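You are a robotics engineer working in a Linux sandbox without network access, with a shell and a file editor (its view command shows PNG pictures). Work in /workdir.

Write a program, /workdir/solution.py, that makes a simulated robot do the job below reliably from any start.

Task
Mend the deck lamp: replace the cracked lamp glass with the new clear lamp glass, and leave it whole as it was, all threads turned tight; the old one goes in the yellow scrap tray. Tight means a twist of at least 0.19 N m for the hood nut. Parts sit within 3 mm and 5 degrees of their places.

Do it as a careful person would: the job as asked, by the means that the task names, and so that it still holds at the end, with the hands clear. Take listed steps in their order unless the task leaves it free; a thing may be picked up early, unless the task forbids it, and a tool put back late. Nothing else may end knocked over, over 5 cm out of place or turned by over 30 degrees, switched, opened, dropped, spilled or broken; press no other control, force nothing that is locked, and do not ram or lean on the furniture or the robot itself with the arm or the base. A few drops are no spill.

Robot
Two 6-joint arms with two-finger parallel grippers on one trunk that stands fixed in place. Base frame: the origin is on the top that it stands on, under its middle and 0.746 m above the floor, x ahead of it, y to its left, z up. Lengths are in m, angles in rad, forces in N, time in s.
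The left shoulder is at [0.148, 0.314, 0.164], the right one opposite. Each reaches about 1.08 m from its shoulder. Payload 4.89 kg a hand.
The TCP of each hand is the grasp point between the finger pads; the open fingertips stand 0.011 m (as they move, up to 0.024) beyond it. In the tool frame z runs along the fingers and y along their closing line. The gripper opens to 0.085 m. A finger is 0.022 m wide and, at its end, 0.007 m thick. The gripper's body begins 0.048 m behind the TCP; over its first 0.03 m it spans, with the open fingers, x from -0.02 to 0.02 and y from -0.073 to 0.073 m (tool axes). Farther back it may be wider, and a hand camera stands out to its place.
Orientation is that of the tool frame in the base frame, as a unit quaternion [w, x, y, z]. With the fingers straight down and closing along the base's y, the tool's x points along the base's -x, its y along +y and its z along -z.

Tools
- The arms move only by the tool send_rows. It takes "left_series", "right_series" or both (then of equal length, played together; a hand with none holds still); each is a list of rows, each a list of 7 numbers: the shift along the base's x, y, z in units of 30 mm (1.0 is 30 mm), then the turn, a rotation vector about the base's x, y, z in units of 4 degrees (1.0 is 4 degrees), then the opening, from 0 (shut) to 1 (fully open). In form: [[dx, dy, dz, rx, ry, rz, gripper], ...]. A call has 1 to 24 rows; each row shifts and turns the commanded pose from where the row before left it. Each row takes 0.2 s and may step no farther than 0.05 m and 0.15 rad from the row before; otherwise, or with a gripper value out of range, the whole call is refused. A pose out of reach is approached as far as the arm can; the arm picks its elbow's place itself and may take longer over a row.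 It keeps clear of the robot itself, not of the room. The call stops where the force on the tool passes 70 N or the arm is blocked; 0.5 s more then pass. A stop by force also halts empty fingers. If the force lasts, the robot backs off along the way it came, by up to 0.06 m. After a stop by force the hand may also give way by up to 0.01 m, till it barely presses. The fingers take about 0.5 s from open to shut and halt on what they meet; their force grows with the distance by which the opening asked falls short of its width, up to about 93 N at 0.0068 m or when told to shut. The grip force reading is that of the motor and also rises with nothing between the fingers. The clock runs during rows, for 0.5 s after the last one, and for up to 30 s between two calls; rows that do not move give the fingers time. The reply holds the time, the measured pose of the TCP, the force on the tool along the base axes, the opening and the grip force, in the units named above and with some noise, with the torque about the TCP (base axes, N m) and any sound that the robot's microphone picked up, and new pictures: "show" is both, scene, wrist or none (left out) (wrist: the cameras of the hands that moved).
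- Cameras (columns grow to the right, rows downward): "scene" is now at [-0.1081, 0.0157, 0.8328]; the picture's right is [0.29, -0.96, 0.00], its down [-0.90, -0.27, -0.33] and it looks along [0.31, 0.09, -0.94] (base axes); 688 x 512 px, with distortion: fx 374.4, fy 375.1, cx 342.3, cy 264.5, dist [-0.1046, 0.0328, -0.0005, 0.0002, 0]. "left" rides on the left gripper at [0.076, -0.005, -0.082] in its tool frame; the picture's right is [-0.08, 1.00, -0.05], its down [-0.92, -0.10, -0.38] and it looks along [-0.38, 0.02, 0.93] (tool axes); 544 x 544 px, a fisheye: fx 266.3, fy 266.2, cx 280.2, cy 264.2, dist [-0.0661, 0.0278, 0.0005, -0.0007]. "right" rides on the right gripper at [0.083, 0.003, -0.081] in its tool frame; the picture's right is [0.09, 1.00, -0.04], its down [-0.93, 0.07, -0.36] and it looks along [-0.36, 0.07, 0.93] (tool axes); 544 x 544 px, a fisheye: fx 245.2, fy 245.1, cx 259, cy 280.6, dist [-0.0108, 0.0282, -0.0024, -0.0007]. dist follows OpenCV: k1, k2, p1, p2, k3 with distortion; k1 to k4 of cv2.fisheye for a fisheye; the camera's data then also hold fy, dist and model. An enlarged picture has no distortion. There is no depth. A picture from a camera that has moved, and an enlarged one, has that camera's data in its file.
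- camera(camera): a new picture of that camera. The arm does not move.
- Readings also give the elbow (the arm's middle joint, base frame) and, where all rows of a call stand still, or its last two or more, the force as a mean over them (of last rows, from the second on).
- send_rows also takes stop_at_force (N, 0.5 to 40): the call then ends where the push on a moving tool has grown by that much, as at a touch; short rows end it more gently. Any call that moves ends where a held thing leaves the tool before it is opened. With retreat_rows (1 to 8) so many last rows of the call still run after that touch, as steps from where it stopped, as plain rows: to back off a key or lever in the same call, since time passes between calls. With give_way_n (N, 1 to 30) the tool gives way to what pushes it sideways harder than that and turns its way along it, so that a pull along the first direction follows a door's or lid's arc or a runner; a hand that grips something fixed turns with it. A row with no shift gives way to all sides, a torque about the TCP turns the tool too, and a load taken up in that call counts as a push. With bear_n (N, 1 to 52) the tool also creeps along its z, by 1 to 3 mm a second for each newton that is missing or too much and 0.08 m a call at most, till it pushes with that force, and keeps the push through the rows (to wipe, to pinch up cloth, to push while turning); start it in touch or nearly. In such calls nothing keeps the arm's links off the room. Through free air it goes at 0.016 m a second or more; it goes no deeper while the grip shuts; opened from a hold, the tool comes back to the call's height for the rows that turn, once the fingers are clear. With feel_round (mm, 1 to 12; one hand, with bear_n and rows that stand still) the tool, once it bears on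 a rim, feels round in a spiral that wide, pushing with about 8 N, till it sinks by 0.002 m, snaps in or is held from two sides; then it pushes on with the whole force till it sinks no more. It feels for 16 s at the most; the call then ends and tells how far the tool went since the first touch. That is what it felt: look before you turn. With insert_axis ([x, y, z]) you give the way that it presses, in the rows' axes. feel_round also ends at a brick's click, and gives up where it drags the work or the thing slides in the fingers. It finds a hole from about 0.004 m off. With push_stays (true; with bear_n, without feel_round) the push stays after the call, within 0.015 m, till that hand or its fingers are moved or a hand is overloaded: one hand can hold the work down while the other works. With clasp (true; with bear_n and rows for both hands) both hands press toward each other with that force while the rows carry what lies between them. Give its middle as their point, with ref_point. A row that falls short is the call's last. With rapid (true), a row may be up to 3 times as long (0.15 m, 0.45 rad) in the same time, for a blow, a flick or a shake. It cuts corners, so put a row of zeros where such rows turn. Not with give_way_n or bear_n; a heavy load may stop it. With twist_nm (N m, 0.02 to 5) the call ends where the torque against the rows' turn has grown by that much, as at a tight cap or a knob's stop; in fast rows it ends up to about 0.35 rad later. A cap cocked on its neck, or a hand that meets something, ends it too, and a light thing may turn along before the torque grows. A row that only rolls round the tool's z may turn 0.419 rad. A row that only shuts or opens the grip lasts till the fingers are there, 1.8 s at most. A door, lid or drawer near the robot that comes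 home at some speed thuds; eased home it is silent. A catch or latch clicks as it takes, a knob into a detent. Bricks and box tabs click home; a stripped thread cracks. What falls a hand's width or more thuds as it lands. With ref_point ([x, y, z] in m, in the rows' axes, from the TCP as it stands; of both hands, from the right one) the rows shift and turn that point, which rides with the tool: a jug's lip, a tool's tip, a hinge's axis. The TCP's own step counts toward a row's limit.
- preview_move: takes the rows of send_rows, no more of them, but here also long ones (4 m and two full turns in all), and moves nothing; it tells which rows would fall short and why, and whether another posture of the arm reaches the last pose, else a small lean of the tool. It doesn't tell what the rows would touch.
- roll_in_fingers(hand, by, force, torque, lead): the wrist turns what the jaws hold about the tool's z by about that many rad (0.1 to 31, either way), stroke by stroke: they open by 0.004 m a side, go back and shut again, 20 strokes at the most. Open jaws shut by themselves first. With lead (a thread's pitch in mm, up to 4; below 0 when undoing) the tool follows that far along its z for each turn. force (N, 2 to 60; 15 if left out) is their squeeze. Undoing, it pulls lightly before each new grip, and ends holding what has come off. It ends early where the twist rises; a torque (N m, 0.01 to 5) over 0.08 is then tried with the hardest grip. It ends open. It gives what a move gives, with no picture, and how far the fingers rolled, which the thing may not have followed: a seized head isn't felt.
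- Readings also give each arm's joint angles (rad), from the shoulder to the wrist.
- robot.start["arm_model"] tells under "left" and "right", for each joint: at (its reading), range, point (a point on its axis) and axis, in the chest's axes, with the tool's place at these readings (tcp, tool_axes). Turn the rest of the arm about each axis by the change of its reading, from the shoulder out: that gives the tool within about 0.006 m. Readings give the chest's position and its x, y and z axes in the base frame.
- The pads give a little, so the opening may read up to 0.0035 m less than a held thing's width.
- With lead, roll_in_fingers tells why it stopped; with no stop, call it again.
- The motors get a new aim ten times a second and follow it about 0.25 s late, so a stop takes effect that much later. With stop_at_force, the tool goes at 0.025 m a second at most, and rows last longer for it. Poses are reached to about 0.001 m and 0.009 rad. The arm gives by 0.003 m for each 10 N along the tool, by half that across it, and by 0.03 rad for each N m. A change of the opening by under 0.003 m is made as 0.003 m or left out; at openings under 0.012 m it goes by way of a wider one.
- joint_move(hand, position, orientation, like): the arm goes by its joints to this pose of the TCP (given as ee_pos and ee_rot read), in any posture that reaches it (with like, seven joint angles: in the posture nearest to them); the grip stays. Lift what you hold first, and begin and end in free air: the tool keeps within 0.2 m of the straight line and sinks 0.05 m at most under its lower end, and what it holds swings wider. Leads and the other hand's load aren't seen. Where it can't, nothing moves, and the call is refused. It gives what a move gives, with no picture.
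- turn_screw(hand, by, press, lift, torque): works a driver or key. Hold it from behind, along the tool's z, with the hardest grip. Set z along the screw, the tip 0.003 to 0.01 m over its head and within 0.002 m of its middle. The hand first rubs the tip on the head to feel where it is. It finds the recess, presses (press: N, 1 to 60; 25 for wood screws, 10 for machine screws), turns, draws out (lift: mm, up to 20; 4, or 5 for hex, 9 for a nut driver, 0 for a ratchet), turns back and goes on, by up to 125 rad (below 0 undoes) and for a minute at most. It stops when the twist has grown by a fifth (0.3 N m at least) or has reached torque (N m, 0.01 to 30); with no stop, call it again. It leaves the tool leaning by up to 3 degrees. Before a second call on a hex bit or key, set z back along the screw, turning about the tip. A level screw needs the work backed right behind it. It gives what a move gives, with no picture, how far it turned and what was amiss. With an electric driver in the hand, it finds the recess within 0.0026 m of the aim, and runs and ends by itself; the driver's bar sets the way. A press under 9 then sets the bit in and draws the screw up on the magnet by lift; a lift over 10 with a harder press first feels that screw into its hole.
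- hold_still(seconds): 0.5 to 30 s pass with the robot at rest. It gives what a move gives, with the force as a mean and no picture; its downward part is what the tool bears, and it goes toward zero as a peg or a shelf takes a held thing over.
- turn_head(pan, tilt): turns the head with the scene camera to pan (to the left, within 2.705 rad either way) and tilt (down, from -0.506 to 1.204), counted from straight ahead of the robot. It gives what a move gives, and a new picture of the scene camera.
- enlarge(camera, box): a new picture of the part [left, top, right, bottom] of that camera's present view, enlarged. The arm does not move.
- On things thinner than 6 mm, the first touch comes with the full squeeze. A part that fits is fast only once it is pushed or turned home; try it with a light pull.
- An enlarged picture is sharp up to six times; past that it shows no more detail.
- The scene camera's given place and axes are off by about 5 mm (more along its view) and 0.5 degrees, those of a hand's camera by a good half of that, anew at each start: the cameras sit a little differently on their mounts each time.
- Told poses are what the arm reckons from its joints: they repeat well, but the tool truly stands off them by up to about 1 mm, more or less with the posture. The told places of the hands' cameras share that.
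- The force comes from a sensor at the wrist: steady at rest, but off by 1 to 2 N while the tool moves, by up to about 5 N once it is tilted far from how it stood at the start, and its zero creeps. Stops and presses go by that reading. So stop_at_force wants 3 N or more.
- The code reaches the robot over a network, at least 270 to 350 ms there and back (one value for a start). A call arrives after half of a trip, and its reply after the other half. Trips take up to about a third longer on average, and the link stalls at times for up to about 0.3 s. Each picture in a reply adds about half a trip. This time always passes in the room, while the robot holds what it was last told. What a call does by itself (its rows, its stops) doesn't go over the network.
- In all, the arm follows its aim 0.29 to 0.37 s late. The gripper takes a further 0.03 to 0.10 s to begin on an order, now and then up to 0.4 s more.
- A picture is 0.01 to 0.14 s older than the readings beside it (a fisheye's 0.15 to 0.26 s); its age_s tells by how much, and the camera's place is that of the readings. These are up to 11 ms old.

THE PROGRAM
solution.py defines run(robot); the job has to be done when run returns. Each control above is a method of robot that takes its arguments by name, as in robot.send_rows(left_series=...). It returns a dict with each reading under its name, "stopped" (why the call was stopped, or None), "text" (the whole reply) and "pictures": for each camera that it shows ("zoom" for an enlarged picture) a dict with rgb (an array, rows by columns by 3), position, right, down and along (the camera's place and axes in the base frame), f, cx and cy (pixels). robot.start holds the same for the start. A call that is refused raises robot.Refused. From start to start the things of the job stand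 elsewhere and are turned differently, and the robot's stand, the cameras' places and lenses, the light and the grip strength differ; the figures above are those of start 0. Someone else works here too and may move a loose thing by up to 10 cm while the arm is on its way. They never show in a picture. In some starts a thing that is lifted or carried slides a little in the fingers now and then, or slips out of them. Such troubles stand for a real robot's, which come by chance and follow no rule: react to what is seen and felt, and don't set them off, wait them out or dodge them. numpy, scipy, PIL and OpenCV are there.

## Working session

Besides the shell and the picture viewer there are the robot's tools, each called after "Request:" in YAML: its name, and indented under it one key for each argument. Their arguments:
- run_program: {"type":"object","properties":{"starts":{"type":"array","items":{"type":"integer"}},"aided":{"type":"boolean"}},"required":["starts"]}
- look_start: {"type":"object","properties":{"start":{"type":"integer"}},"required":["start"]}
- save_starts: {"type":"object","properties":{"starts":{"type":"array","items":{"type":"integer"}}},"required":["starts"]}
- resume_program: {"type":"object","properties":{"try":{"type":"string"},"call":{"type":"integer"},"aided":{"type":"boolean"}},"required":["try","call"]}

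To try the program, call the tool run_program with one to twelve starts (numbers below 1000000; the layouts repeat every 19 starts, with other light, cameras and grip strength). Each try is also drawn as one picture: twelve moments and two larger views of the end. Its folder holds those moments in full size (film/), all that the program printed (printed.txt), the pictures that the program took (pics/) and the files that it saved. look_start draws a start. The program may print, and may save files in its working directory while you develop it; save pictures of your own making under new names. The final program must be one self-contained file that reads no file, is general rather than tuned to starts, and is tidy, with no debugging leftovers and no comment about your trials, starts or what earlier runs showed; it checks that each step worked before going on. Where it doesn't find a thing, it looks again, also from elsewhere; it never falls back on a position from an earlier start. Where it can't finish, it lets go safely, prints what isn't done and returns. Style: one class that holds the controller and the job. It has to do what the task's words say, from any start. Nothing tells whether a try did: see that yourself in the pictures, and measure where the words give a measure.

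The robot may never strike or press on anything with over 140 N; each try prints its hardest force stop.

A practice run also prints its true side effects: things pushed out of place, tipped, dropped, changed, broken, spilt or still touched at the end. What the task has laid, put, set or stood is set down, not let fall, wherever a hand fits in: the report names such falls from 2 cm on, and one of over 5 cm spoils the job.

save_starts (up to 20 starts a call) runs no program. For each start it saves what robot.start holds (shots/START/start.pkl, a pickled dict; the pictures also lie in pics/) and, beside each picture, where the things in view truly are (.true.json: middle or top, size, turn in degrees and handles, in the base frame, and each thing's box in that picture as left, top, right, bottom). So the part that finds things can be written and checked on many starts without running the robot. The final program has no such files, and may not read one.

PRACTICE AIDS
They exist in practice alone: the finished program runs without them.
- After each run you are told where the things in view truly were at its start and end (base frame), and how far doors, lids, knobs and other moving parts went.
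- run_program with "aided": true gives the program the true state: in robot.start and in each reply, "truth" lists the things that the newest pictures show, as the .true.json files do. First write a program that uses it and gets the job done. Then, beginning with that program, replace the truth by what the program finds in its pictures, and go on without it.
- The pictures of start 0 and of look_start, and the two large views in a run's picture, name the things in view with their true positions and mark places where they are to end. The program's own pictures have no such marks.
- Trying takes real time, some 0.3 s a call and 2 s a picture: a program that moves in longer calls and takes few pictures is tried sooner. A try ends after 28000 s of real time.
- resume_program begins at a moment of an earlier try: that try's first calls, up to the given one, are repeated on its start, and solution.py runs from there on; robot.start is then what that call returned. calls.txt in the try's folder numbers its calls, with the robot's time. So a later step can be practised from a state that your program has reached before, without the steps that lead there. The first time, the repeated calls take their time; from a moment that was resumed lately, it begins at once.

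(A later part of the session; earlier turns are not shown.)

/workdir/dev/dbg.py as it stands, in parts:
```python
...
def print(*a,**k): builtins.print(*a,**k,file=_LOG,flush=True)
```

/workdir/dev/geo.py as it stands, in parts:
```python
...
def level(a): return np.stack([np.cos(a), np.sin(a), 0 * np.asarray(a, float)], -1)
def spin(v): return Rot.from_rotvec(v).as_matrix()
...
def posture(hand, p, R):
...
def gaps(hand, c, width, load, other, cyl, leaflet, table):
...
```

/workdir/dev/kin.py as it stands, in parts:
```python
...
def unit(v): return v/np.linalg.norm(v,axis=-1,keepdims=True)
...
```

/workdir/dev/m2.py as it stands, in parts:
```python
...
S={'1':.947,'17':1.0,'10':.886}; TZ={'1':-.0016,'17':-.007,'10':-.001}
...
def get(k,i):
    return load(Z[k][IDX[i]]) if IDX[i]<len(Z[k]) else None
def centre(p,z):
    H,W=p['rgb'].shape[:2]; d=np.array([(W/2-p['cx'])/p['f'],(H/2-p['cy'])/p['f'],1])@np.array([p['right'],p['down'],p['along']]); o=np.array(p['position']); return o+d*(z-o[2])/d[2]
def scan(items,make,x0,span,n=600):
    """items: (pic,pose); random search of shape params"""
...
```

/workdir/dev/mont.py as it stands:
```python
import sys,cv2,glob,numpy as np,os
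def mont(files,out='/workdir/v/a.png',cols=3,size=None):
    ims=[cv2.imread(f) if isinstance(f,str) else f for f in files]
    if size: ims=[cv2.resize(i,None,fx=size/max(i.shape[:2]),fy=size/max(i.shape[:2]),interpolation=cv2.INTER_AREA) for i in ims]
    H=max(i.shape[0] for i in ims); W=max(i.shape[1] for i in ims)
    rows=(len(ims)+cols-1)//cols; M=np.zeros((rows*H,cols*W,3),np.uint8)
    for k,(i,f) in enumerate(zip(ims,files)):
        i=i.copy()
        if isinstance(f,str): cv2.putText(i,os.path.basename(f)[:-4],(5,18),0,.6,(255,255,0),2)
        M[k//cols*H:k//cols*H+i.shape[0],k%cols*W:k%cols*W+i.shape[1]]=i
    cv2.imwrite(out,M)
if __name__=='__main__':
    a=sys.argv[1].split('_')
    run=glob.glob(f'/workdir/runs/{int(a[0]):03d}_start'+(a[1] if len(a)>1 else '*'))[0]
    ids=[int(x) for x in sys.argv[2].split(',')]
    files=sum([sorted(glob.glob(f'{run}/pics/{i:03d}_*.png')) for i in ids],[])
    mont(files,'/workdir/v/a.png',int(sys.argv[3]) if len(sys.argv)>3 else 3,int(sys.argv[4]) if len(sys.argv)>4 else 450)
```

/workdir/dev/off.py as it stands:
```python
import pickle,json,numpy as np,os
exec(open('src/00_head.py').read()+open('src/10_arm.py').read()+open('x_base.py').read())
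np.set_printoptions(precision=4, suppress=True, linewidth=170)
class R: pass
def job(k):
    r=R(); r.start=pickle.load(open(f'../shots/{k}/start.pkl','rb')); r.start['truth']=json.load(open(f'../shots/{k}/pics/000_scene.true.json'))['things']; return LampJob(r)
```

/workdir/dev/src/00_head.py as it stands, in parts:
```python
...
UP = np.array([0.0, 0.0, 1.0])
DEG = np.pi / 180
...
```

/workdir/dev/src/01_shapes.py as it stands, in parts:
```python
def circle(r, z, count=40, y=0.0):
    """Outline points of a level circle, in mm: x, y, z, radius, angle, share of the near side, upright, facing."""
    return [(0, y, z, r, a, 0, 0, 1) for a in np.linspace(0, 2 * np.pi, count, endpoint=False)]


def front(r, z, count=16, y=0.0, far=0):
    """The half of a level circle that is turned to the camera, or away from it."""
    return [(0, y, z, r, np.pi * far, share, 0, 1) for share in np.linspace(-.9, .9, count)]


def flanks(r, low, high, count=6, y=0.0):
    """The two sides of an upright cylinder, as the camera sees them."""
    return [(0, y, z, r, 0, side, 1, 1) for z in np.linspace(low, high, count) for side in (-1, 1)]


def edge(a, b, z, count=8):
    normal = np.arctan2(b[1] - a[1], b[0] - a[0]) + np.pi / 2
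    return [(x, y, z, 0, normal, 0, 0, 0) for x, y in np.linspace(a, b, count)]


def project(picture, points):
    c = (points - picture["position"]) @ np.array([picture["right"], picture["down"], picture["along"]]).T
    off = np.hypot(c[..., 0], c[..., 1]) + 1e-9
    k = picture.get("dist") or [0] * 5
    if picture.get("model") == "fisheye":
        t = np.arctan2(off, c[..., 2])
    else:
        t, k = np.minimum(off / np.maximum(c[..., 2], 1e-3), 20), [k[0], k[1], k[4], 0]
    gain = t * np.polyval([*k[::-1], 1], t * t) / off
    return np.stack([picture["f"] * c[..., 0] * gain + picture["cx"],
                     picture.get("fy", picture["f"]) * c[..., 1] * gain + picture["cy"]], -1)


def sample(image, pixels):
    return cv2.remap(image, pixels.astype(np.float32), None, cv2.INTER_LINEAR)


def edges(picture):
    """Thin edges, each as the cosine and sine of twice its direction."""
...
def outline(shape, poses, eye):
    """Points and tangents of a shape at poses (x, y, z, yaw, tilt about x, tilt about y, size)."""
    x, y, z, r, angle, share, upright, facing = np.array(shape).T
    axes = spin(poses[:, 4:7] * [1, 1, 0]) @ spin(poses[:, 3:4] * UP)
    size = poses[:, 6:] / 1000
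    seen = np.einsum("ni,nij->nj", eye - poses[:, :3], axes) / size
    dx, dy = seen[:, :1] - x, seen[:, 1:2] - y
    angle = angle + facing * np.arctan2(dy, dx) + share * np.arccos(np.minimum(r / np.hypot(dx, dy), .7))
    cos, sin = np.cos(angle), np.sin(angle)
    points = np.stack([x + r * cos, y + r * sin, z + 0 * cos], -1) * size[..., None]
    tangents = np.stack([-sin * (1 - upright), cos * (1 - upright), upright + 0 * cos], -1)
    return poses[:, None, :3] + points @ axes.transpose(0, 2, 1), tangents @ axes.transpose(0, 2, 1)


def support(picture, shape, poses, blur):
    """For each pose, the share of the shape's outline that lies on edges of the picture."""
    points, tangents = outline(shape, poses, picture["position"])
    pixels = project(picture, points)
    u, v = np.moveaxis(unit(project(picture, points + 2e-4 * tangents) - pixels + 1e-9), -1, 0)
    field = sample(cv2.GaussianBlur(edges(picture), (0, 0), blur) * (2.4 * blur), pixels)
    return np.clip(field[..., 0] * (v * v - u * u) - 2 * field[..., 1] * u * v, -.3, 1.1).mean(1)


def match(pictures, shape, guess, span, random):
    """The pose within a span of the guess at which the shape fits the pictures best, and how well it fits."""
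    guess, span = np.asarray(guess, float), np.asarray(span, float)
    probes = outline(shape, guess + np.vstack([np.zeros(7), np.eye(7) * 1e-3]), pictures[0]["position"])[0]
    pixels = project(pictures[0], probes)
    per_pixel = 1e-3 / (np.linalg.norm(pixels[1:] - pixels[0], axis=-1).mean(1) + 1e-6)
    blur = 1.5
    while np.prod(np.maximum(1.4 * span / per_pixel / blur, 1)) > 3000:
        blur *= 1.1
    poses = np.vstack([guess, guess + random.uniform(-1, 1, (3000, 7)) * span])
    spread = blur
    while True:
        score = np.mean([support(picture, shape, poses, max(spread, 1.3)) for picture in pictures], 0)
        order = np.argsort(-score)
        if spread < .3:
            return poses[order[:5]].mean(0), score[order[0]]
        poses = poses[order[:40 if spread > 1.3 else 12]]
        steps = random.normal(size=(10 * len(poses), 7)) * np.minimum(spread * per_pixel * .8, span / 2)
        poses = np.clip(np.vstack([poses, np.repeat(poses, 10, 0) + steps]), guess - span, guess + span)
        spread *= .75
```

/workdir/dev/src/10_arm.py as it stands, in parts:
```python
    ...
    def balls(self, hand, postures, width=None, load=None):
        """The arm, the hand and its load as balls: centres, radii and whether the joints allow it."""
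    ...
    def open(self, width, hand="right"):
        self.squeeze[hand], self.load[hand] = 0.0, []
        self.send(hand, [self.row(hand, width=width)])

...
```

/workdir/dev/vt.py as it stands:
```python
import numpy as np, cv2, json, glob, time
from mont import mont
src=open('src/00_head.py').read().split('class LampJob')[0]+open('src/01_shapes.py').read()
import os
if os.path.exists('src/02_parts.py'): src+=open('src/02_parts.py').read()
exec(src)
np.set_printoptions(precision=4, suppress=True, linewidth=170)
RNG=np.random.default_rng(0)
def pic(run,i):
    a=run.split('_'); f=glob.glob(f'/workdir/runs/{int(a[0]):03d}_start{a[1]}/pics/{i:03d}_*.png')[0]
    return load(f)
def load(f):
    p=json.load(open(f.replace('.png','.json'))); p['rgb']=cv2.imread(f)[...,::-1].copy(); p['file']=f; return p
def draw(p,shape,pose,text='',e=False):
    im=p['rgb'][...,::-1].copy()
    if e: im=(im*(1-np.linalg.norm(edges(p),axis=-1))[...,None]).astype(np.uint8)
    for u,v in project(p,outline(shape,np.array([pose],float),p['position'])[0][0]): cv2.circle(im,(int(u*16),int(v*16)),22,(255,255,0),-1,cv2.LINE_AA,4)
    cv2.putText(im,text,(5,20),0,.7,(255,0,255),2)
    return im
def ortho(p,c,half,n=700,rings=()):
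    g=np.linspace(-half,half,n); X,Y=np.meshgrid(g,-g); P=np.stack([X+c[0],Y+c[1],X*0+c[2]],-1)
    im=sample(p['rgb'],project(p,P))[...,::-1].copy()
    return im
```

```bash
cd /workdir/dev; cut -c1-400 ../runs/021_start3/log.txt; cp ../runs/021_start3/probe.pkl probe2.pkl; python3 - <<'E'
from off import *
j=job(3); j.width['left']=0
out=pickle.load(open('probe2.pkl','rb'))
print(np.bincount([min(o[1],25) for o in out]))
n=0
for cs,k,t in out:
    if k<99 and n<40:
        n+=1; c=cs[k]; D=j.gaps('left',c[None])[0]; print(k,c,round(np.hypot(c[1],c[2]),4),D.min(0)[[0,2]],D.argmin(0)[[0,2]])
E
```

```text
[31.2] back left p=[-0.0617  0.059   0.0753] yaw=-63.0 F=[-0.8  0.9  2.6] T=[0.13, 0.02, 0.03] w=0.0 g=30.3 stop=None
{'stopped': None, 'text': 'every row is in reach', 'every row is in reach': '', 'truth': [{'name': 'clear lamp glass', 'centre': [0.142, 0.208, 0.04], 'size': [0.058, 0.057, 0.083], 'yaw': -124.0, 'tilt': 0, 'foot_top_z': [-0.002, 0.082]}, {'name': 'lamp hood', 'centre': [0.137, 0.054, 0.154], 'size': [0.146, 0.081, 0.062], 'yaw': -91.0, 'tilt': 0, 'foot_top_z': [0.123, 0.185]}, {'name': 'hood nut
{'stopped': None, 'text': 'every row is in reach', 'every row is in reach': '', 'truth': [{'name': 'clear lamp glass', 'centre': [0.142, 0.208, 0.04], 'size': [0.058, 0.057, 0.083], 'yaw': -124.0, 'tilt': 0, 'foot_top_z': [-0.002, 0.082]}, {'name': 'lamp hood', 'centre': [0.137, 0.054, 0.154], 'size': [0.146, 0.081, 0.062], 'yaw': -91.0, 'tilt': 0, 'foot_top_z': [0.123, 0.185]}, {'name': 'hood nut
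{'stopped': None, 'text': 'every row is in reach', 'every row is in reach': '', 'truth': [{'name': 'clear lamp glass', 'centre': [0.142, 0.208, 0.04], 'size': [0.058, 0.057, 0.083], 'yaw': -124.0, 'tilt': 0, 'foot_top_z': [-0.002, 0.082]}, {'name': 'lamp hood', 'centre': [0.137, 0.054, 0.154], 'size': [0.146, 0.081, 0.062], 'yaw': -91.0, 'tilt': 0, 'foot_top_z': [0.123, 0.185]}, {'name': 'hood nut
[  0   0   3  48  21   2   0   0   0   0   0   0   0   0   0   0   0   0   0   0   0   0   0   0   0 186]
3 [-1.8702  0.2004  0.0038 -0.6212  2.2866  0.5809] 0.2005 [ 0.0583 -0.0138] [45 54]
3 [-1.8613  0.2022  0.0187 -0.5613  2.2644  0.3785] 0.203 [ 0.0638 -0.011 ] [45 54]
4 [-1.8947  0.2036  0.0064 -0.5408  2.3709 -0.5462] 0.2037 [-0.0002 -0.0038] [41 53]
4 [-1.7427  0.1969  0.0613 -0.4437  2.108   0.2906] 0.2063 [ 0.0776 -0.0009] [42 54]
3 [-1.8998  0.2159  0.0391 -0.3025  2.359  -0.487 ] 0.2194 [0.003  0.0142] [41 53]
3 [-1.8774  0.2058  0.0184 -0.5436  2.2901  0.487 ] 0.2066 [ 0.059  -0.0106] [45 54]
3 [-1.841   0.2038  0.0294 -0.5273  2.2337  0.095 ] 0.2059 [ 0.0518 -0.0107] [41 54]
3 [-1.8402  0.2044  0.0331 -0.5019  2.2415  0.3452] 0.2071 [ 0.0669 -0.0085] [42 54]
4 [-1.8806  0.1963  0.0019 -0.5841  2.3541  1.264 ] 0.1964 [ 0.0547 -0.0029] [45 54]
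3 [-1.7697  0.2006  0.0447 -0.4999  2.1419 -0.1482] 0.2055 [ 0.0462 -0.0092] [41 53]
4 [-1.8786  0.2067  0.0199 -0.4923  2.3393  0.6975] 0.2076 [ 0.0512 -0.004 ] [45 54]
2 [-1.8151  0.2047  0.0364 -0.5098  2.1753  1.2472] 0.2079 [ 0.0751 -0.0115] [45 54]
3 [-1.8097  0.2044  0.0315 -0.5372  2.1999  0.3353] 0.2068 [ 0.0706 -0.0148] [42 54]
4 [-1.8642  0.2027  0.022  -0.5304  2.2883 -0.2878] 0.2039 [ 0.0206 -0.0076] [41 53]
4 [-1.848   0.2106  0.0366 -0.4682  2.2645  0.2243] 0.2138 [ 0.0576 -0.009 ] [41 54]
4 [-1.8722  0.205   0.0201 -0.5076  2.3242  0.3676] 0.206 [ 0.0574 -0.0049] [45 54]
3 [-1.7973  0.2045  0.048  -0.4793  2.1494  0.1329] 0.2101 [ 0.0641 -0.0098] [41 54]
3 [-1.8889  0.2013  0.0001 -0.6162  2.3221  0.5593] 0.2013 [ 0.0543 -0.0116] [45 54]
3 [-1.798   0.2047  0.0441 -0.4896  2.1694 -0.0049] 0.2094 [ 0.0523 -0.0107] [41 53]
3 [-1.8597  0.1976  0.0057 -0.6217  2.271   1.132 ] 0.1977 [ 0.0616 -0.013 ] [45 54]
5 [-1.8558  0.201   0.0231 -0.516   2.3027  0.3809] 0.2023 [ 0.0595 -0.0037] [45 54]
3 [-1.8982  0.2037 -0.0015 -0.5919  2.3619  0.5178] 0.2037 [ 0.0503 -0.0092] [45 54]
3 [-1.8448  0.2068  0.0329 -0.5119  2.2297  0.4556] 0.2094 [ 0.0659 -0.0118] [45 54]
3 [-1.793   0.2019  0.0468 -0.4842  2.1522  0.1613] 0.2072 [ 0.0658 -0.0082] [41 54]
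3 [-1.772   0.204   0.0487 -0.4843  2.1308  0.3445] 0.2097 [ 0.0779 -0.0112] [42 54]
3 [-1.8481  0.2047  0.0339 -0.493   2.2475  0.4405] 0.2075 [ 0.0644 -0.0072] [45 54]
4 [-1.7507  0.2022  0.0645 -0.4212  2.1156 -0.3028] 0.2122 [ 0.0404 -0.0019] [41 53]
4 [-1.853   0.21    0.0276 -0.497   2.2897  0.3547] 0.2119 [ 0.0615 -0.0105] [45 54]
3 [-1.8447  0.1971  0.0042 -0.632   2.2653  1.5439] 0.1971 [ 0.0581 -0.0141] [44 54]
3 [-1.7949  0.2025  0.0467 -0.4786  2.1642  0.5326] 0.2078 [ 0.0717 -0.008 ] [45 54]
3 [-1.8506  0.2055  0.0227 -0.5521  2.2476  0.4853] 0.2068 [ 0.0636 -0.0142] [45 54]
4 [-1.8631  0.1971  0.0038 -0.6119  2.3093  0.7179] 0.1971 [ 0.0547 -0.0095] [45 54]
3 [-1.7909  0.1997  0.0496 -0.4633  2.1627  0.505 ] 0.2058 [ 0.0722 -0.0035] [45 54]
3 [-1.8636  0.199   0.0083 -0.5952  2.2923 -0.5583] 0.1992 [ 0.0086 -0.0103] [41 53]
4 [-1.8178  0.2022  0.0377 -0.4959  2.225  -0.2329] 0.2056 [ 0.0313 -0.0068] [41 53]
3 [-1.7941  0.2015  0.0488 -0.472   2.1557 -0.0554] 0.2073 [ 0.0505 -0.0061] [41 53]
4 [-1.8527  0.2045  0.0288 -0.4815  2.2983  0.5364] 0.2065 [ 0.0574 -0.003 ] [45 54]
3 [-1.8852  0.2011  0.0112 -0.5526  2.326  -0.2783] 0.2014 [ 0.0165 -0.0054] [41 53]
3 [-1.875   0.2035  0.0133 -0.5665  2.2959 -0.062 ] 0.2039 [ 0.0336 -0.0107] [41 53]
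4 [-1.8843  0.1986  0.0061 -0.5759  2.337  -0.7771] 0.1986 [ 0.001  -0.0054] [41 53]
```

```bash
cd /workdir/dev && python3 - <<'E'
from off import *
j=job(3); j.width['left']=0
def pz(X,p):
    az,tilt,roll=np.array([X]).T*DEG; o=level(az); z=-np.sin(tilt)[:,None]*o-np.cos(tilt)[:,None]*UP
    x=unit(UP-z*z[:,2:]); R=np.stack([x,np.cross(z,x),z],-1)@spin(roll[:,None]*UP); return j.posture('left',np.array([p]),R)[0]
def show(tag,c):
    D=j.gaps('left',c[None])[0]; P,r,_=j.balls('left',c); print(tag,c,round(np.hypot(c[1],c[2]),4),D.min(0)[[0,2]],D.argmin(0)[[0,2]],P[D.argmin(0)[2]])
show('b10',pz([144.49,60.88,217.88],[.0989,.071,.063])); show('b3',np.array([-1.72,0.1545,-0.0431,-0.722,2.507,0.7283]))
show('ok1',pz([167.97,62,180.5],[.097,.1407,.056]));show('ok17',pz([166.14,59.2,169.6],[.0874,.138,.055]))
out=pickle.load(open('probe2.pkl','rb'))
G=np.array([cs[-1] for cs,k,t in out if k==99]); d=np.hypot(G[:,1],G[:,2])
for c in G[np.argsort(d)[:12]]: show('ok',c)
m=j.gaps('left',G).min(1)[:,2]
for c in G[np.argsort(m)[:8]]: show('okm',c)
E
```

```text
b10 [-1.5672  0.1567 -0.0556 -0.8088  2.3593 -0.0661] 0.1663 [0.0257 0.0218] [41 48] [0.0402 0.0789 0.0676]
b3 [-1.72    0.1545 -0.0431 -0.722   2.507   0.7283] 0.1604 [0.032  0.0286] [45 48] [0.0166 0.0858 0.1003]
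ok1 [-1.7245  0.1589 -0.0049 -0.1053  2.6499  1.4428] 0.159 [0.0242 0.0444] [45 46] [0.0242 0.1051 0.0894]
ok17 [-1.7354  0.1585  0.0021 -0.1288  2.599   1.6023] 0.1585 [0.0362 0.0437] [45 46] [0.0201 0.104  0.0996]
ok [-1.6188  0.1584  0.007  -0.1793  2.5048  0.9878] 0.1585 [0.0323 0.0401] [45 46] [0.031  0.1012 0.075 ]
ok [-1.6007  0.1555  0.034  -0.1377  2.3931 -2.1959] 0.1592 [0.0428 0.0463] [33 45] [0.0213 0.1075 0.0814]
ok [-1.9231  0.151   0.0519 -0.1098  2.3126  2.6376] 0.1597 [0.0378 0.0635] [44 41] [-0.1209  0.1296  0.1072]
ok [-1.4346  0.1503  0.0553 -0.2248  2.1964 -2.4311] 0.1601 [0.0436 0.0372] [33 45] [0.0382 0.0989 0.0929]
ok [-1.5435  0.1533  0.0503 -0.1739  2.2736  1.9673] 0.1613 [0.0442 0.0406] [44 41] [-0.0333  0.1082  0.0858]
ok [-1.4846  0.156   0.0412 -0.2247  2.2866  0.4274] 0.1614 [0.045 0.046] [33 46] [0.03   0.1073 0.078 ]
ok [-1.6096  0.1609  0.0177 -0.2109  2.4295  0.758 ] 0.1619 [0.0404 0.0392] [45 46] [0.0185 0.1001 0.0744]
ok [-1.5374  0.158   0.0356 -0.2394  2.3081 -2.3557] 0.1619 [0.0457 0.0329] [33 45] [0.025  0.0937 0.0863]
ok [-1.4395  0.1485  0.0647 -0.1722  2.182  -2.6966] 0.162 [0.0453 0.0552] [33 45] [0.0261 0.1164 0.0869]
ok [-1.6801  0.1545  0.0487 -0.0421  2.3734  1.9313] 0.162 [0.0377 0.0583] [44 46] [0.0272 0.1161 0.1135]
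ok [-1.3543  0.1454  0.0719 -0.1835  2.1192  1.1599] 0.1622 [0.0455 0.0415] [33 46] [0.0672 0.0968 0.1096]
ok [-1.3196  0.1448  0.0765 -0.1732  2.0941 -2.0494] 0.1638 [0.047 0.044] [33 45] [0.0713 0.0983 0.109 ]
okm [-1.3976  0.1703  0.0741 -0.1337  2.1515 -2.1339] 0.1858 [0.0679 0.0229] [33 45] [0.0551 0.0819 0.1017]
okm [-1.5562  0.1896  0.0614 -0.025   2.3126 -1.2276] 0.1993 [0.0164 0.0258] [41 45] [0.0582 0.0805 0.1151]
okm [-1.3734  0.1626  0.0756 -0.1535  2.1214  0.9601] 0.1794 [0.0619 0.0277] [33 46] [0.0559 0.0863 0.1032]
okm [-1.596   0.207   0.0581  0.1095  2.3994  0.9203] 0.215 [0.0445 0.0303] [45 46] [0.0225 0.0899 0.0704]
okm [-1.4956  0.1559  0.0533 -0.2335  2.2015  0.7398] 0.1648 [0.0481 0.0326] [33 46] [0.0209 0.0933 0.0934]
okm [-1.5374  0.158   0.0356 -0.2394  2.3081 -2.3557] 0.1619 [0.0457 0.0329] [33 45] [0.025  0.0937 0.0863]
okm [-1.6175  0.1822  0.0349 -0.0502  2.4411  0.0275] 0.1855 [0.0224 0.0353] [41 43] [0.0275 0.0893 0.1093]
okm [-1.4648  0.1541  0.0555 -0.1648  2.2488  1.0449] 0.1638 [0.0471 0.0361] [33 46] [0.0472 0.0971 0.0969]
```

```bash
cd /workdir/dev && python3 - <<'E'
s=open('src/01_shapes.py').read()
s=s.replace("share of the near side, upright, facing","share of the near side, slope, facing")
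s=s.replace("(0, y, z, r, 0, side, 1, 1)","(0, y, z, r, 0, side, np.pi / 2, 1)")
a=s.index("def edge("); b=s.index("def project")
s=s[:a]+'''def edge(a, b, count=8):
    dx, dy, dz = np.subtract(b, a)
    direction = (np.arctan2(dy, dx) - np.pi / 2, 0, np.arctan2(dz, np.hypot(dx, dy)))
    return [(*point, 0, *direction, 0) for point in np.linspace(a, b, count)]


def moved(shape, x=0.0, y=0.0, z=0.0):
    return [(q[0] + x, q[1] + y, q[2] + z, *q[3:]) for q in shape]


'''+s[b:]
s=s.replace(", y=0.0):\n    \"\"\"Outline","):\n    \"\"\"Outline").replace("count=16, y=0.0, far=0","count=16, far=0").replace("count=6, y=0.0","count=6").replace("(0, y, z, r,","(0, 0, z, r,")
s=s.replace("share, upright, facing =","share, slope, facing =").replace("[-sin * (1 - upright), cos * (1 - upright), upright + 0 * cos]","[-sin * np.cos(slope), cos * np.cos(slope), np.sin(slope) + 0 * cos]")
a=s.index("def support(")
s=s[:a]+'''def support(picture, shape, poses, blur):
    """For each pose, the share of the shape's outline that lies on edges of the picture."""
    field, shares = cv2.GaussianBlur(edges(picture), (0, 0), blur) * (2.4 * blur), []
    for some in np.array_split(poses, len(poses) // 500 + 1):
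        points, tangents = outline(shape, some, picture["position"])
        pixels = project(picture, points)
        u, v = np.moveaxis(unit(project(picture, points + 2e-4 * tangents) - pixels + 1e-9), -1, 0)
        cos, sin = np.moveaxis(sample(field, pixels), -1, 0)
        shares.append(np.clip(cos * (v * v - u * u) - 2 * sin * u * v, -.3, 1.1).mean(1))
    return np.concatenate(shares)


def match(picture, shape, guess, span, random, count=3000):
    """The pose within a span of the guess at which the shape fits the picture best, and how well it fits."""
    guess, span = np.asarray(guess, float), np.asarray(span, float)
    pixels = project(picture, outline(shape, guess + np.eye(8, 7, -1) * 1e-3, picture["position"])[0])
    per_pixel = 1e-3 / (np.linalg.norm(pixels[1:] - pixels[0], axis=-1).mean(1) + 1e-6)
    blur = 1.5
    while np.prod(np.maximum(span / per_pixel / blur, 1)) > count:
        blur *= 1.1
    poses = np.vstack([guess, guess + random.uniform(-1, 1, (count, 7)) * span])
    while True:
        score = support(picture, shape, poses, max(blur, 1.3))
        poses = poses[np.argsort(-score)]
        if blur < .3:
            return poses[:5].mean(0), score.max()
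        if blur > 1.3:
            cells = np.floor(poses[:, :4] / per_pixel[:4] / blur / 2)
            poses = poses[np.sort(np.unique(cells, axis=0, return_index=True)[1])[:50]]
        else:
            poses = poses[:16]
        steps = random.normal(size=(12 * len(poses), 7)) * np.minimum(.8 * blur * per_pixel, span / 2)
        poses = np.clip(np.vstack([poses, np.repeat(poses, 12, 0) + steps]), guess - span, guess + span)
        blur *= .78


'''
open('src/01_shapes.py','w').write(s)
E
cat > src/02_parts.py <<'E'
NUT = circle(13.2, 0) + front(14, -.85, 20) + front(14, -14.5) + circle(4.15, 0, 16) + front(3.63, -.52, 8, far=1)
POST = circle(2.16, 0, 20) + flanks(3.25, -12, -3)
COLLAR = circle(8, -21.2, 24) + front(8, -27, 8)
GLASS = circle(30.2, 0) + circle(26.9, 0) + flanks(30.2, -80, -10, 8) + front(30.2, -86)
HOOD = circle(42, 0, 36) + circle(11.8, 50.6, 20) + front(19.4, 43.3, 10)
BASE = front(81, 5) + circle(81, 32) + moved(circle(9.45, 54.6, 16), x=57.5)
LEAFLET = edge((-92, -200, 0), (-92, 200, 0), 30) + edge((0, -200, 253), (0, 200, 253), 30)
OPEN_LAMP = BASE + circle(35.5, 59.5, 30)
for end in (-1, 1):
    HOOD += moved(circle(4.35, 0, 10), y=62.5 * end) + edge((-12, 75.4 * end, 0), (12, 75.4 * end, 0))
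    HOOD += edge((13.8, 45 * end, 0), (13.8, 74 * end, 0)) + edge((-13.8, 45 * end, 0), (-13.8, 74 * end, 0))
    LEAFLET += edge((-92, 200 * end, 0), (0, 200 * end, 253), 20)
    OPEN_LAMP += moved(POST + COLLAR, y=62.5 * end, z=157)
LAMP = BASE + moved(HOOD, z=143)
WHOLE_LAMP = LAMP + moved(circle(13.6, 158, 24), y=62.5) + moved(circle(13.6, 158, 24), y=-62.5)


E
cat > m5.py <<'E'
from m2 import *
for k in S:
    s=S[k]; it=[]
    for i in (187,190,197,198):
        p=get(k,i); g=centre(p,TZ[k]+.158*s-.01)+.009*UP+{'1':.0008,'17':-.0065,'10':-.001}[k]*UP
        q,sc=match(p,POST,[*g,0,0,0,s],[.008,.008,0,0,0,0,0],RNG); print(k,i,(q[:3]-g)*1000,sc); it.append((p,q))
    print('far',scan(it,lambda z:front(3.25,z,16,far=1),[-2],[1.2]))
    if k=='1': ims=[]
    for p,q in it:
        u,v=project(p,q[:3]).astype(int); ims.append(cv2.resize(draw(p,POST,q,e=True)[max(v-130,0):v+60,max(u-95,0):u+95],(400,400)))
mont(ims,cols=4)
E
python3 m5.py
```

```text
1 187 [ 3.8773 -2.8856  0.    ] 0.7921319766439451
1 190 [ 0.1065 -0.5094  0.    ] 0.8224371448935568
1 197 [3.5427 0.2904 0.    ] 0.9973411375787558
1 198 [-1.9822 -1.3158  0.    ] 0.9066435457280115
far (array([-1.82]), np.float64(0.82))
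17 187 [3.5334 4.034  0.    ] 0.7822707156962406
17 190 [2.6692 3.7972 0.    ] 0.8197947552837588
17 197 [-1.021   6.7339  0.    ] 0.8775059150130948
17 198 [-1.8335  2.0029  0.    ] 0.8728384405767693
far (array([-1.79]), np.float64(0.83))
10 187 [0.4962 1.1337 0.    ] 0.786486782336271
10 190 [-1.0046  0.8656  0.    ] 0.7765502645095633
10 197 [-1.1319  1.2825  0.    ] 0.9329709028164234
10 198 [-1.5267 -1.6149  0.    ] 0.8736405030137705
far (array([-1.85]), np.float64(0.85))
```

View /workdir/v/a.png

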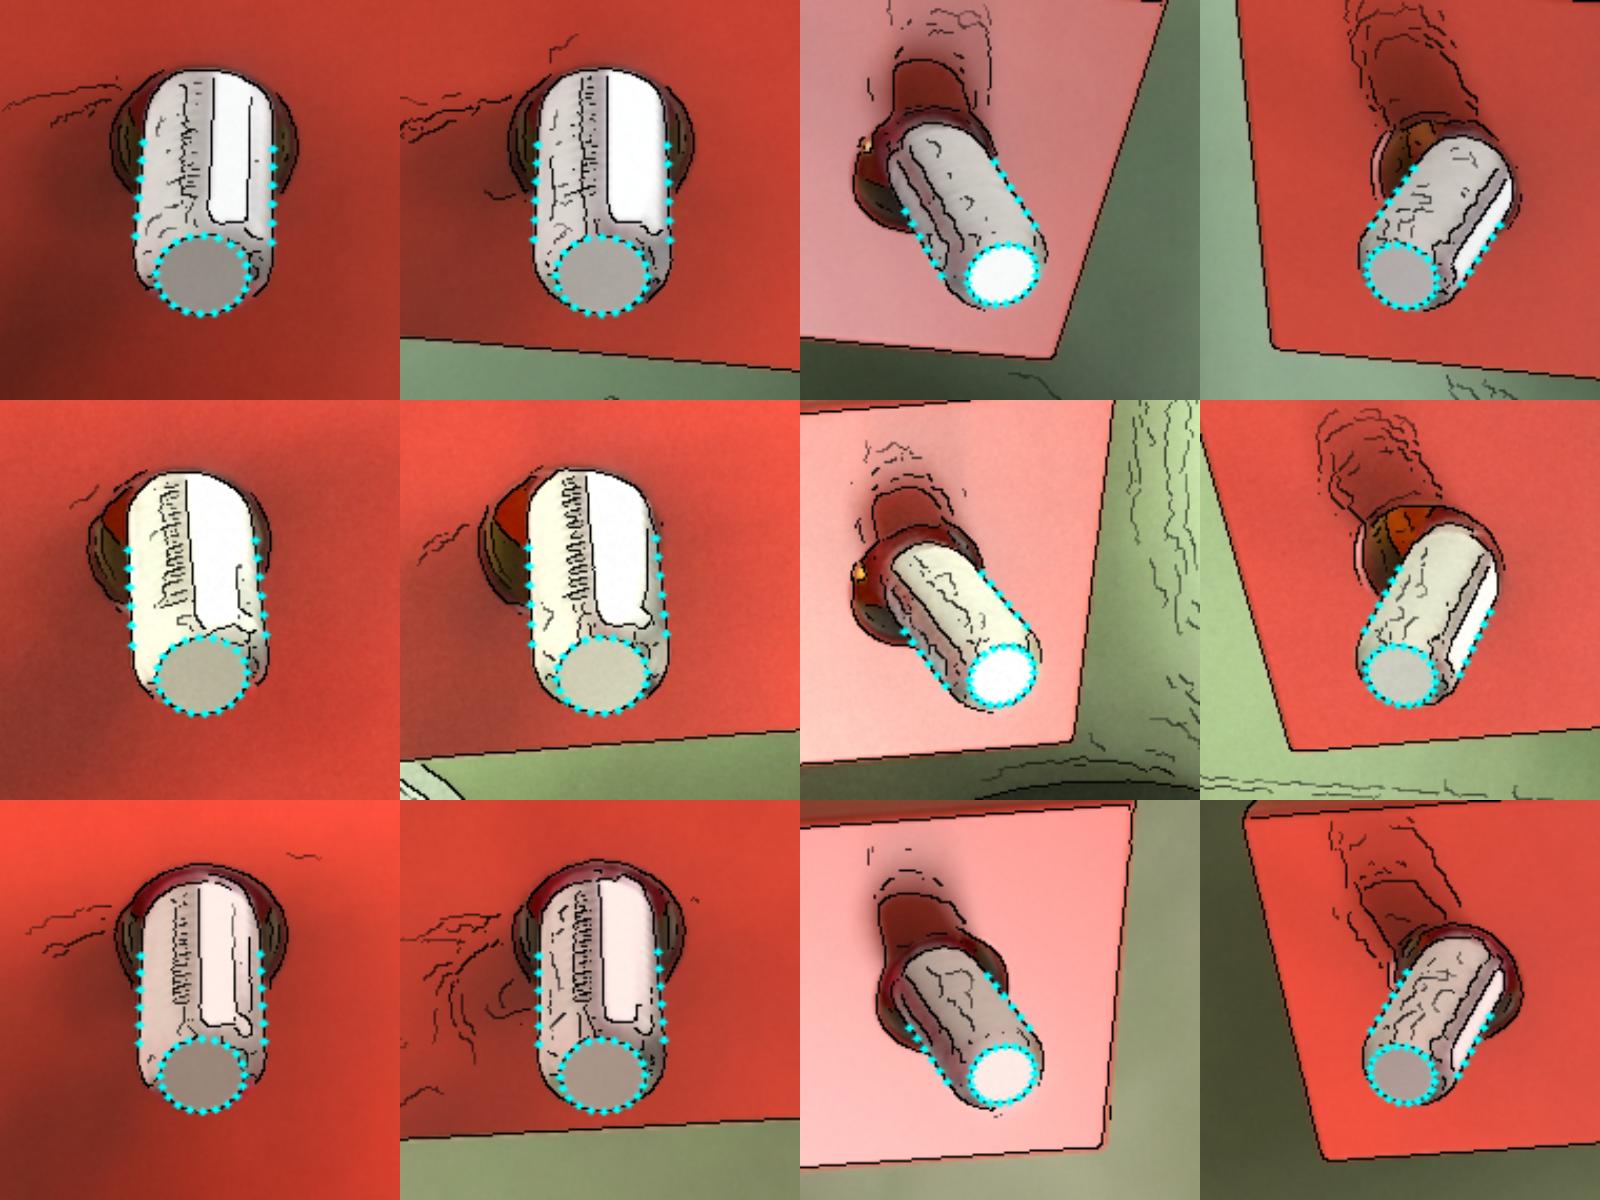

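```bash
cd /workdir/dev && sed -i 's/^POST = .*/POST = circle(2.16, 0, 20) + front(3.25, -1.8, 8, far=1) + flanks(3.25, -12, -3)/' src/02_parts.py && cat >> src/01_shapes.py <<'E'
def plan(picture, z):
    """Hue, saturation and value of the picture, laid out on GRID at a height."""
    points = GRID + z * UP
    pixels = project(picture, points)
    pixels[unit(points - picture["position"]) @ picture["along"] < .55] = -9
    hsv = cv2.cvtColor(sample(cv2.GaussianBlur(picture["rgb"], (0, 0), .8), pixels).astype(np.float32) / 255, cv2.COLOR_RGB2HSV)
    return np.moveaxis(hsv, -1, 0)


def coloured(picture, z, hue, spread, saturation):
    """The cells of GRID that show a colour."""
    h, s, v = plan(picture, z)
    return (np.abs((h - hue + 180) % 360 - 180) < spread) & (s > saturation) & (v > .1)


def blobs(mask):
    """The connected patches of a mask as points of GRID, the largest first."""
    labels = ndimage.label(mask)[0]
    sizes = np.bincount(labels.ravel())[1:]
    return [GRID[labels == i + 1] for i in np.argsort(-sizes)[:12]]


E
sed -i 's/^SIDE = .*/&\nCELL = .004\nGRID = np.stack(np.meshgrid(np.arange(-.2, .8, CELL), np.arange(-.8, .8, CELL), 0, indexing="ij"), -1)[:, :, 0]/' src/00_head.py
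cat > m6.py <<'E'
from vt import *
files=sorted(glob.glob('/workdir/shots/*/pics/000_scene.png'),key=lambda f:int(f.split('/')[3]))
ims=[]
for f in files:
    p=load(f); T={t['name']:t for t in json.load(open(f.replace('.png','.true.json')))['things']}
    red=coloured(p,.05,0,18,.5); yel=coloured(p,.02,46,14,.42); gr=coloured(p,0,115,55,.09)
    im=(np.dstack([gr*0,gr|yel,red|yel])*255).astype(np.uint8)[::-1,::-1].copy()
    t=time.time(); q,sc=match(p,LEAFLET,[.43,.1,-.004,0,0,0,1.05],[.15,.25,0,.5,0,0,.12],RNG,30000)
    l=T.get('leaflet'); print(f.split('/')[3],q[[0,1,3,6]],round(sc,2),l and (l['centre'][:2],round((l['yaw']+90)*DEG,3),l['size'][0]/.4),round(time.time()-t,1))
    ims.append(np.vstack([cv2.resize(draw(p,LEAFLET,q),(400,298),interpolation=cv2.INTER_AREA),im[40:]]))
mont(ims[:20],cols=5)
E
python3 m6.py
```

```text
0 [0.3732 0.2846 0.0823 1.1377] 0.48 ([0.356, 0.245], 0.087, 0.985) 0.5
1 [ 0.5163  0.2024 -0.1701  1.1084] 0.7 ([0.491, 0.193], -0.175, 1.0725) 0.5
2 [ 0.4398  0.0784 -0.1918  1.1637] 0.69 ([0.427, 0.07], -0.209, 1.1275) 0.5
3 [ 0.481   0.1373 -0.015   1.0403] 0.57 ([0.476, 0.133], -0.017, 0.99) 0.5
4 [ 0.4675  0.1785 -0.0029  1.1277] 0.57 ([0.444, 0.144], -0.017, 0.98) 0.5
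5 [ 0.3715  0.0703 -0.1779  0.9776] 0.55 ([0.372, 0.068], -0.175, 1.0374999999999999) 0.6
6 [0.4256 0.1295 0.0107 0.9849] 0.53 ([0.433, 0.142], 0.017, 1.055) 0.5
7 [ 0.3624  0.1767 -0.0341  1.17  ] 0.56 None 0.5
8 [0.4804 0.1192 0.071  1.1152] 0.55 ([0.468, 0.081], 0.07, 0.9775) 0.5
10 [ 0.4448  0.0289 -0.2993  1.0733] 0.55 ([0.437, 0.025], -0.297, 1.0274999999999999) 0.5
11 [0.3761 0.0549 0.0442 0.9921] 0.54 ([0.386, 0.059], 0.052, 1.0625) 0.6
12 [ 0.4782  0.2082 -0.2904  1.0408] 0.5 ([0.47, 0.209], -0.297, 0.975) 0.5
13 [ 0.4568  0.1331 -0.0179  1.0715] 0.54 ([0.438, 0.133], -0.035, 1.0875) 0.5
14 [0.4409 0.0928 0.3204 1.0228] 0.52 ([0.425, 0.096], 0.314, 0.975) 0.5
15 [ 0.3778  0.1749 -0.1665  0.9416] 0.57 ([0.375, 0.19], -0.175, 0.9775) 0.5
16 [ 0.4107  0.2922 -0.1661  1.1391] 0.56 ([0.39, 0.279], -0.157, 1.0) 0.5
17 [ 0.4715  0.1333 -0.0755  1.1645] 0.6 ([0.454, 0.099], -0.07, 1.0274999999999999) 0.5
18 [ 0.4568  0.1243 -0.079   1.1393] 0.6 ([0.44, 0.1], -0.07, 1.005) 0.5
19 [0.3529 0.2502 0.0921 1.0368] 0.55 None 0.5
23 [ 0.4558  0.1392 -0.0024  0.9566] 0.52 ([0.444, 0.144], -0.017, 0.98) 0.5
32 [ 0.4321  0.1515 -0.0215  1.1227] 0.56 ([0.438, 0.133], -0.035, 1.0875) 0.5
35 [ 0.4119  0.3081 -0.1663  1.1681] 0.46 ([0.39, 0.279], -0.157, 1.0) 0.5
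38 [0.3542 0.2554 0.0762 1.038 ] 0.49 ([0.356, 0.245], 0.087, 0.985) 0.5
42 [ 0.457   0.1751 -0.0051  1.1223] 0.6 ([0.444, 0.144], -0.017, 0.98) 0.5
```

View /workdir/v/a.png

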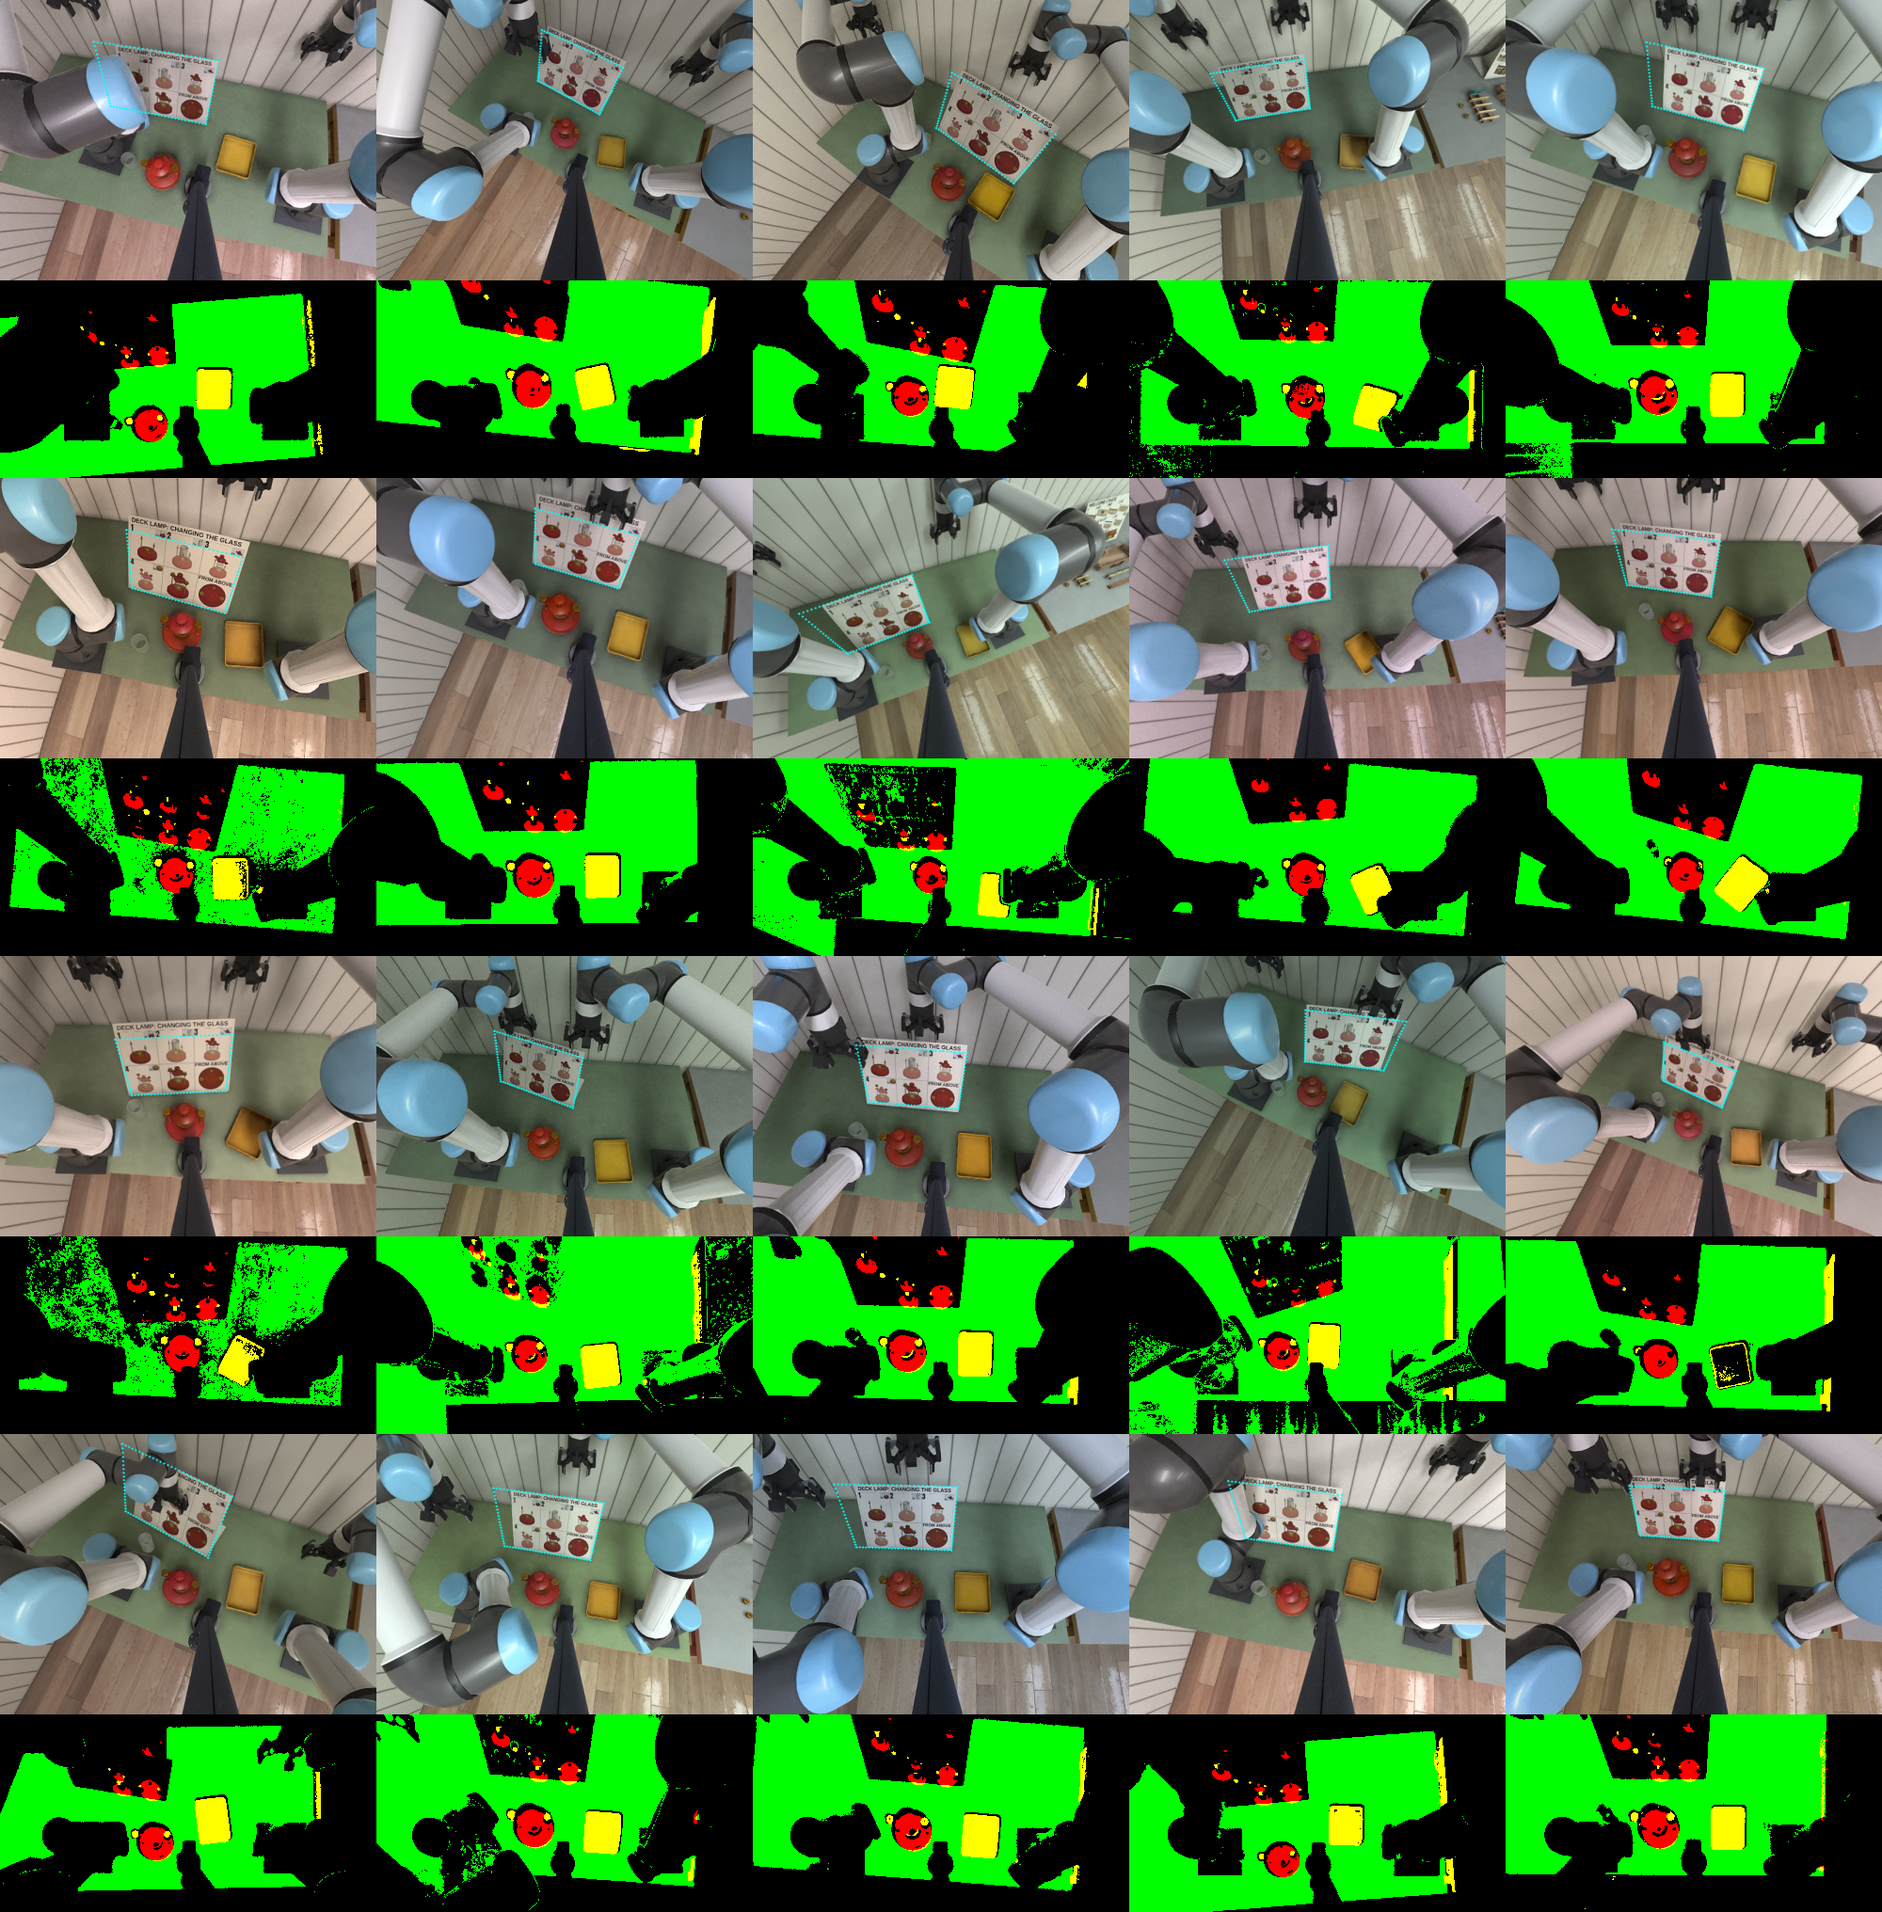

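```bash
cd /workdir/dev && cat > m7.py <<'E'
from vt import *
ims=[]
for k in (10,17,3):
    f=f'/workdir/shots/{k}/pics/000_scene.png'; p=load(f); T={t['name']:t for t in json.load(open(f.replace('.png','.true.json')))['things']}; l=T['leaflet']
    g=[*l['centre'][:2],l['foot_top_z'][0],(l['yaw']+90)*DEG,0,0,l['size'][0]/.4]
    q,sc=match(p,LEAFLET[:30]+LEAFLET[60:],g,[.015,.015,0,.02,0,0,0],RNG); print(q-g,sc)
    Y,H=np.meshgrid(np.linspace(250,-250,501),np.linspace(1.1,-.1,481)); P=np.stack([-92+92*H,Y,253*H],-1)*q[6]/1000@spin(q[3]*UP).T+q[:3]
    im=sample(p['rgb'],project(p,P))[...,::-1].copy(); ims.append(im); G=im.astype(float).min(-1)
    from scipy.signal import find_peaks
    a=np.median(G[80:420],0); print('y',Y[0,find_peaks(-a,prominence=12)[0]]); a=np.median(G[:,70:430],1); print('h',H[find_peaks(-a,prominence=12)[0],0])
mont(ims)
E
python3 m7.py
```

```text
[-0.0006 -0.0027  0.     -0.0057  0.      0.      0.    ] 0.7233670477395215
y [ 127.   65.    1.  -64. -122. -134. -191.]
h [1.08   1.04   0.975  0.6675 0.5475 0.34   0.2725 0.185 ]
[ 0.0046  0.0069 -0.     -0.0032  0.      0.      0.    ] 0.6562859887781971
y [ 124.   62.   24.    1.   -6.  -66. -134. -191.]
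h [1.065  1.0275 0.645  0.545  0.3375 0.2725 0.18   0.15  ]
[-0.0008 -0.0073  0.     -0.0015  0.      0.      0.    ] 0.6662890016038127
y [ 141.  124.  122.  119.  110.   59.    1.  -65. -123.]
h [1.02   0.65   0.625  0.54   0.27   0.1775]
```

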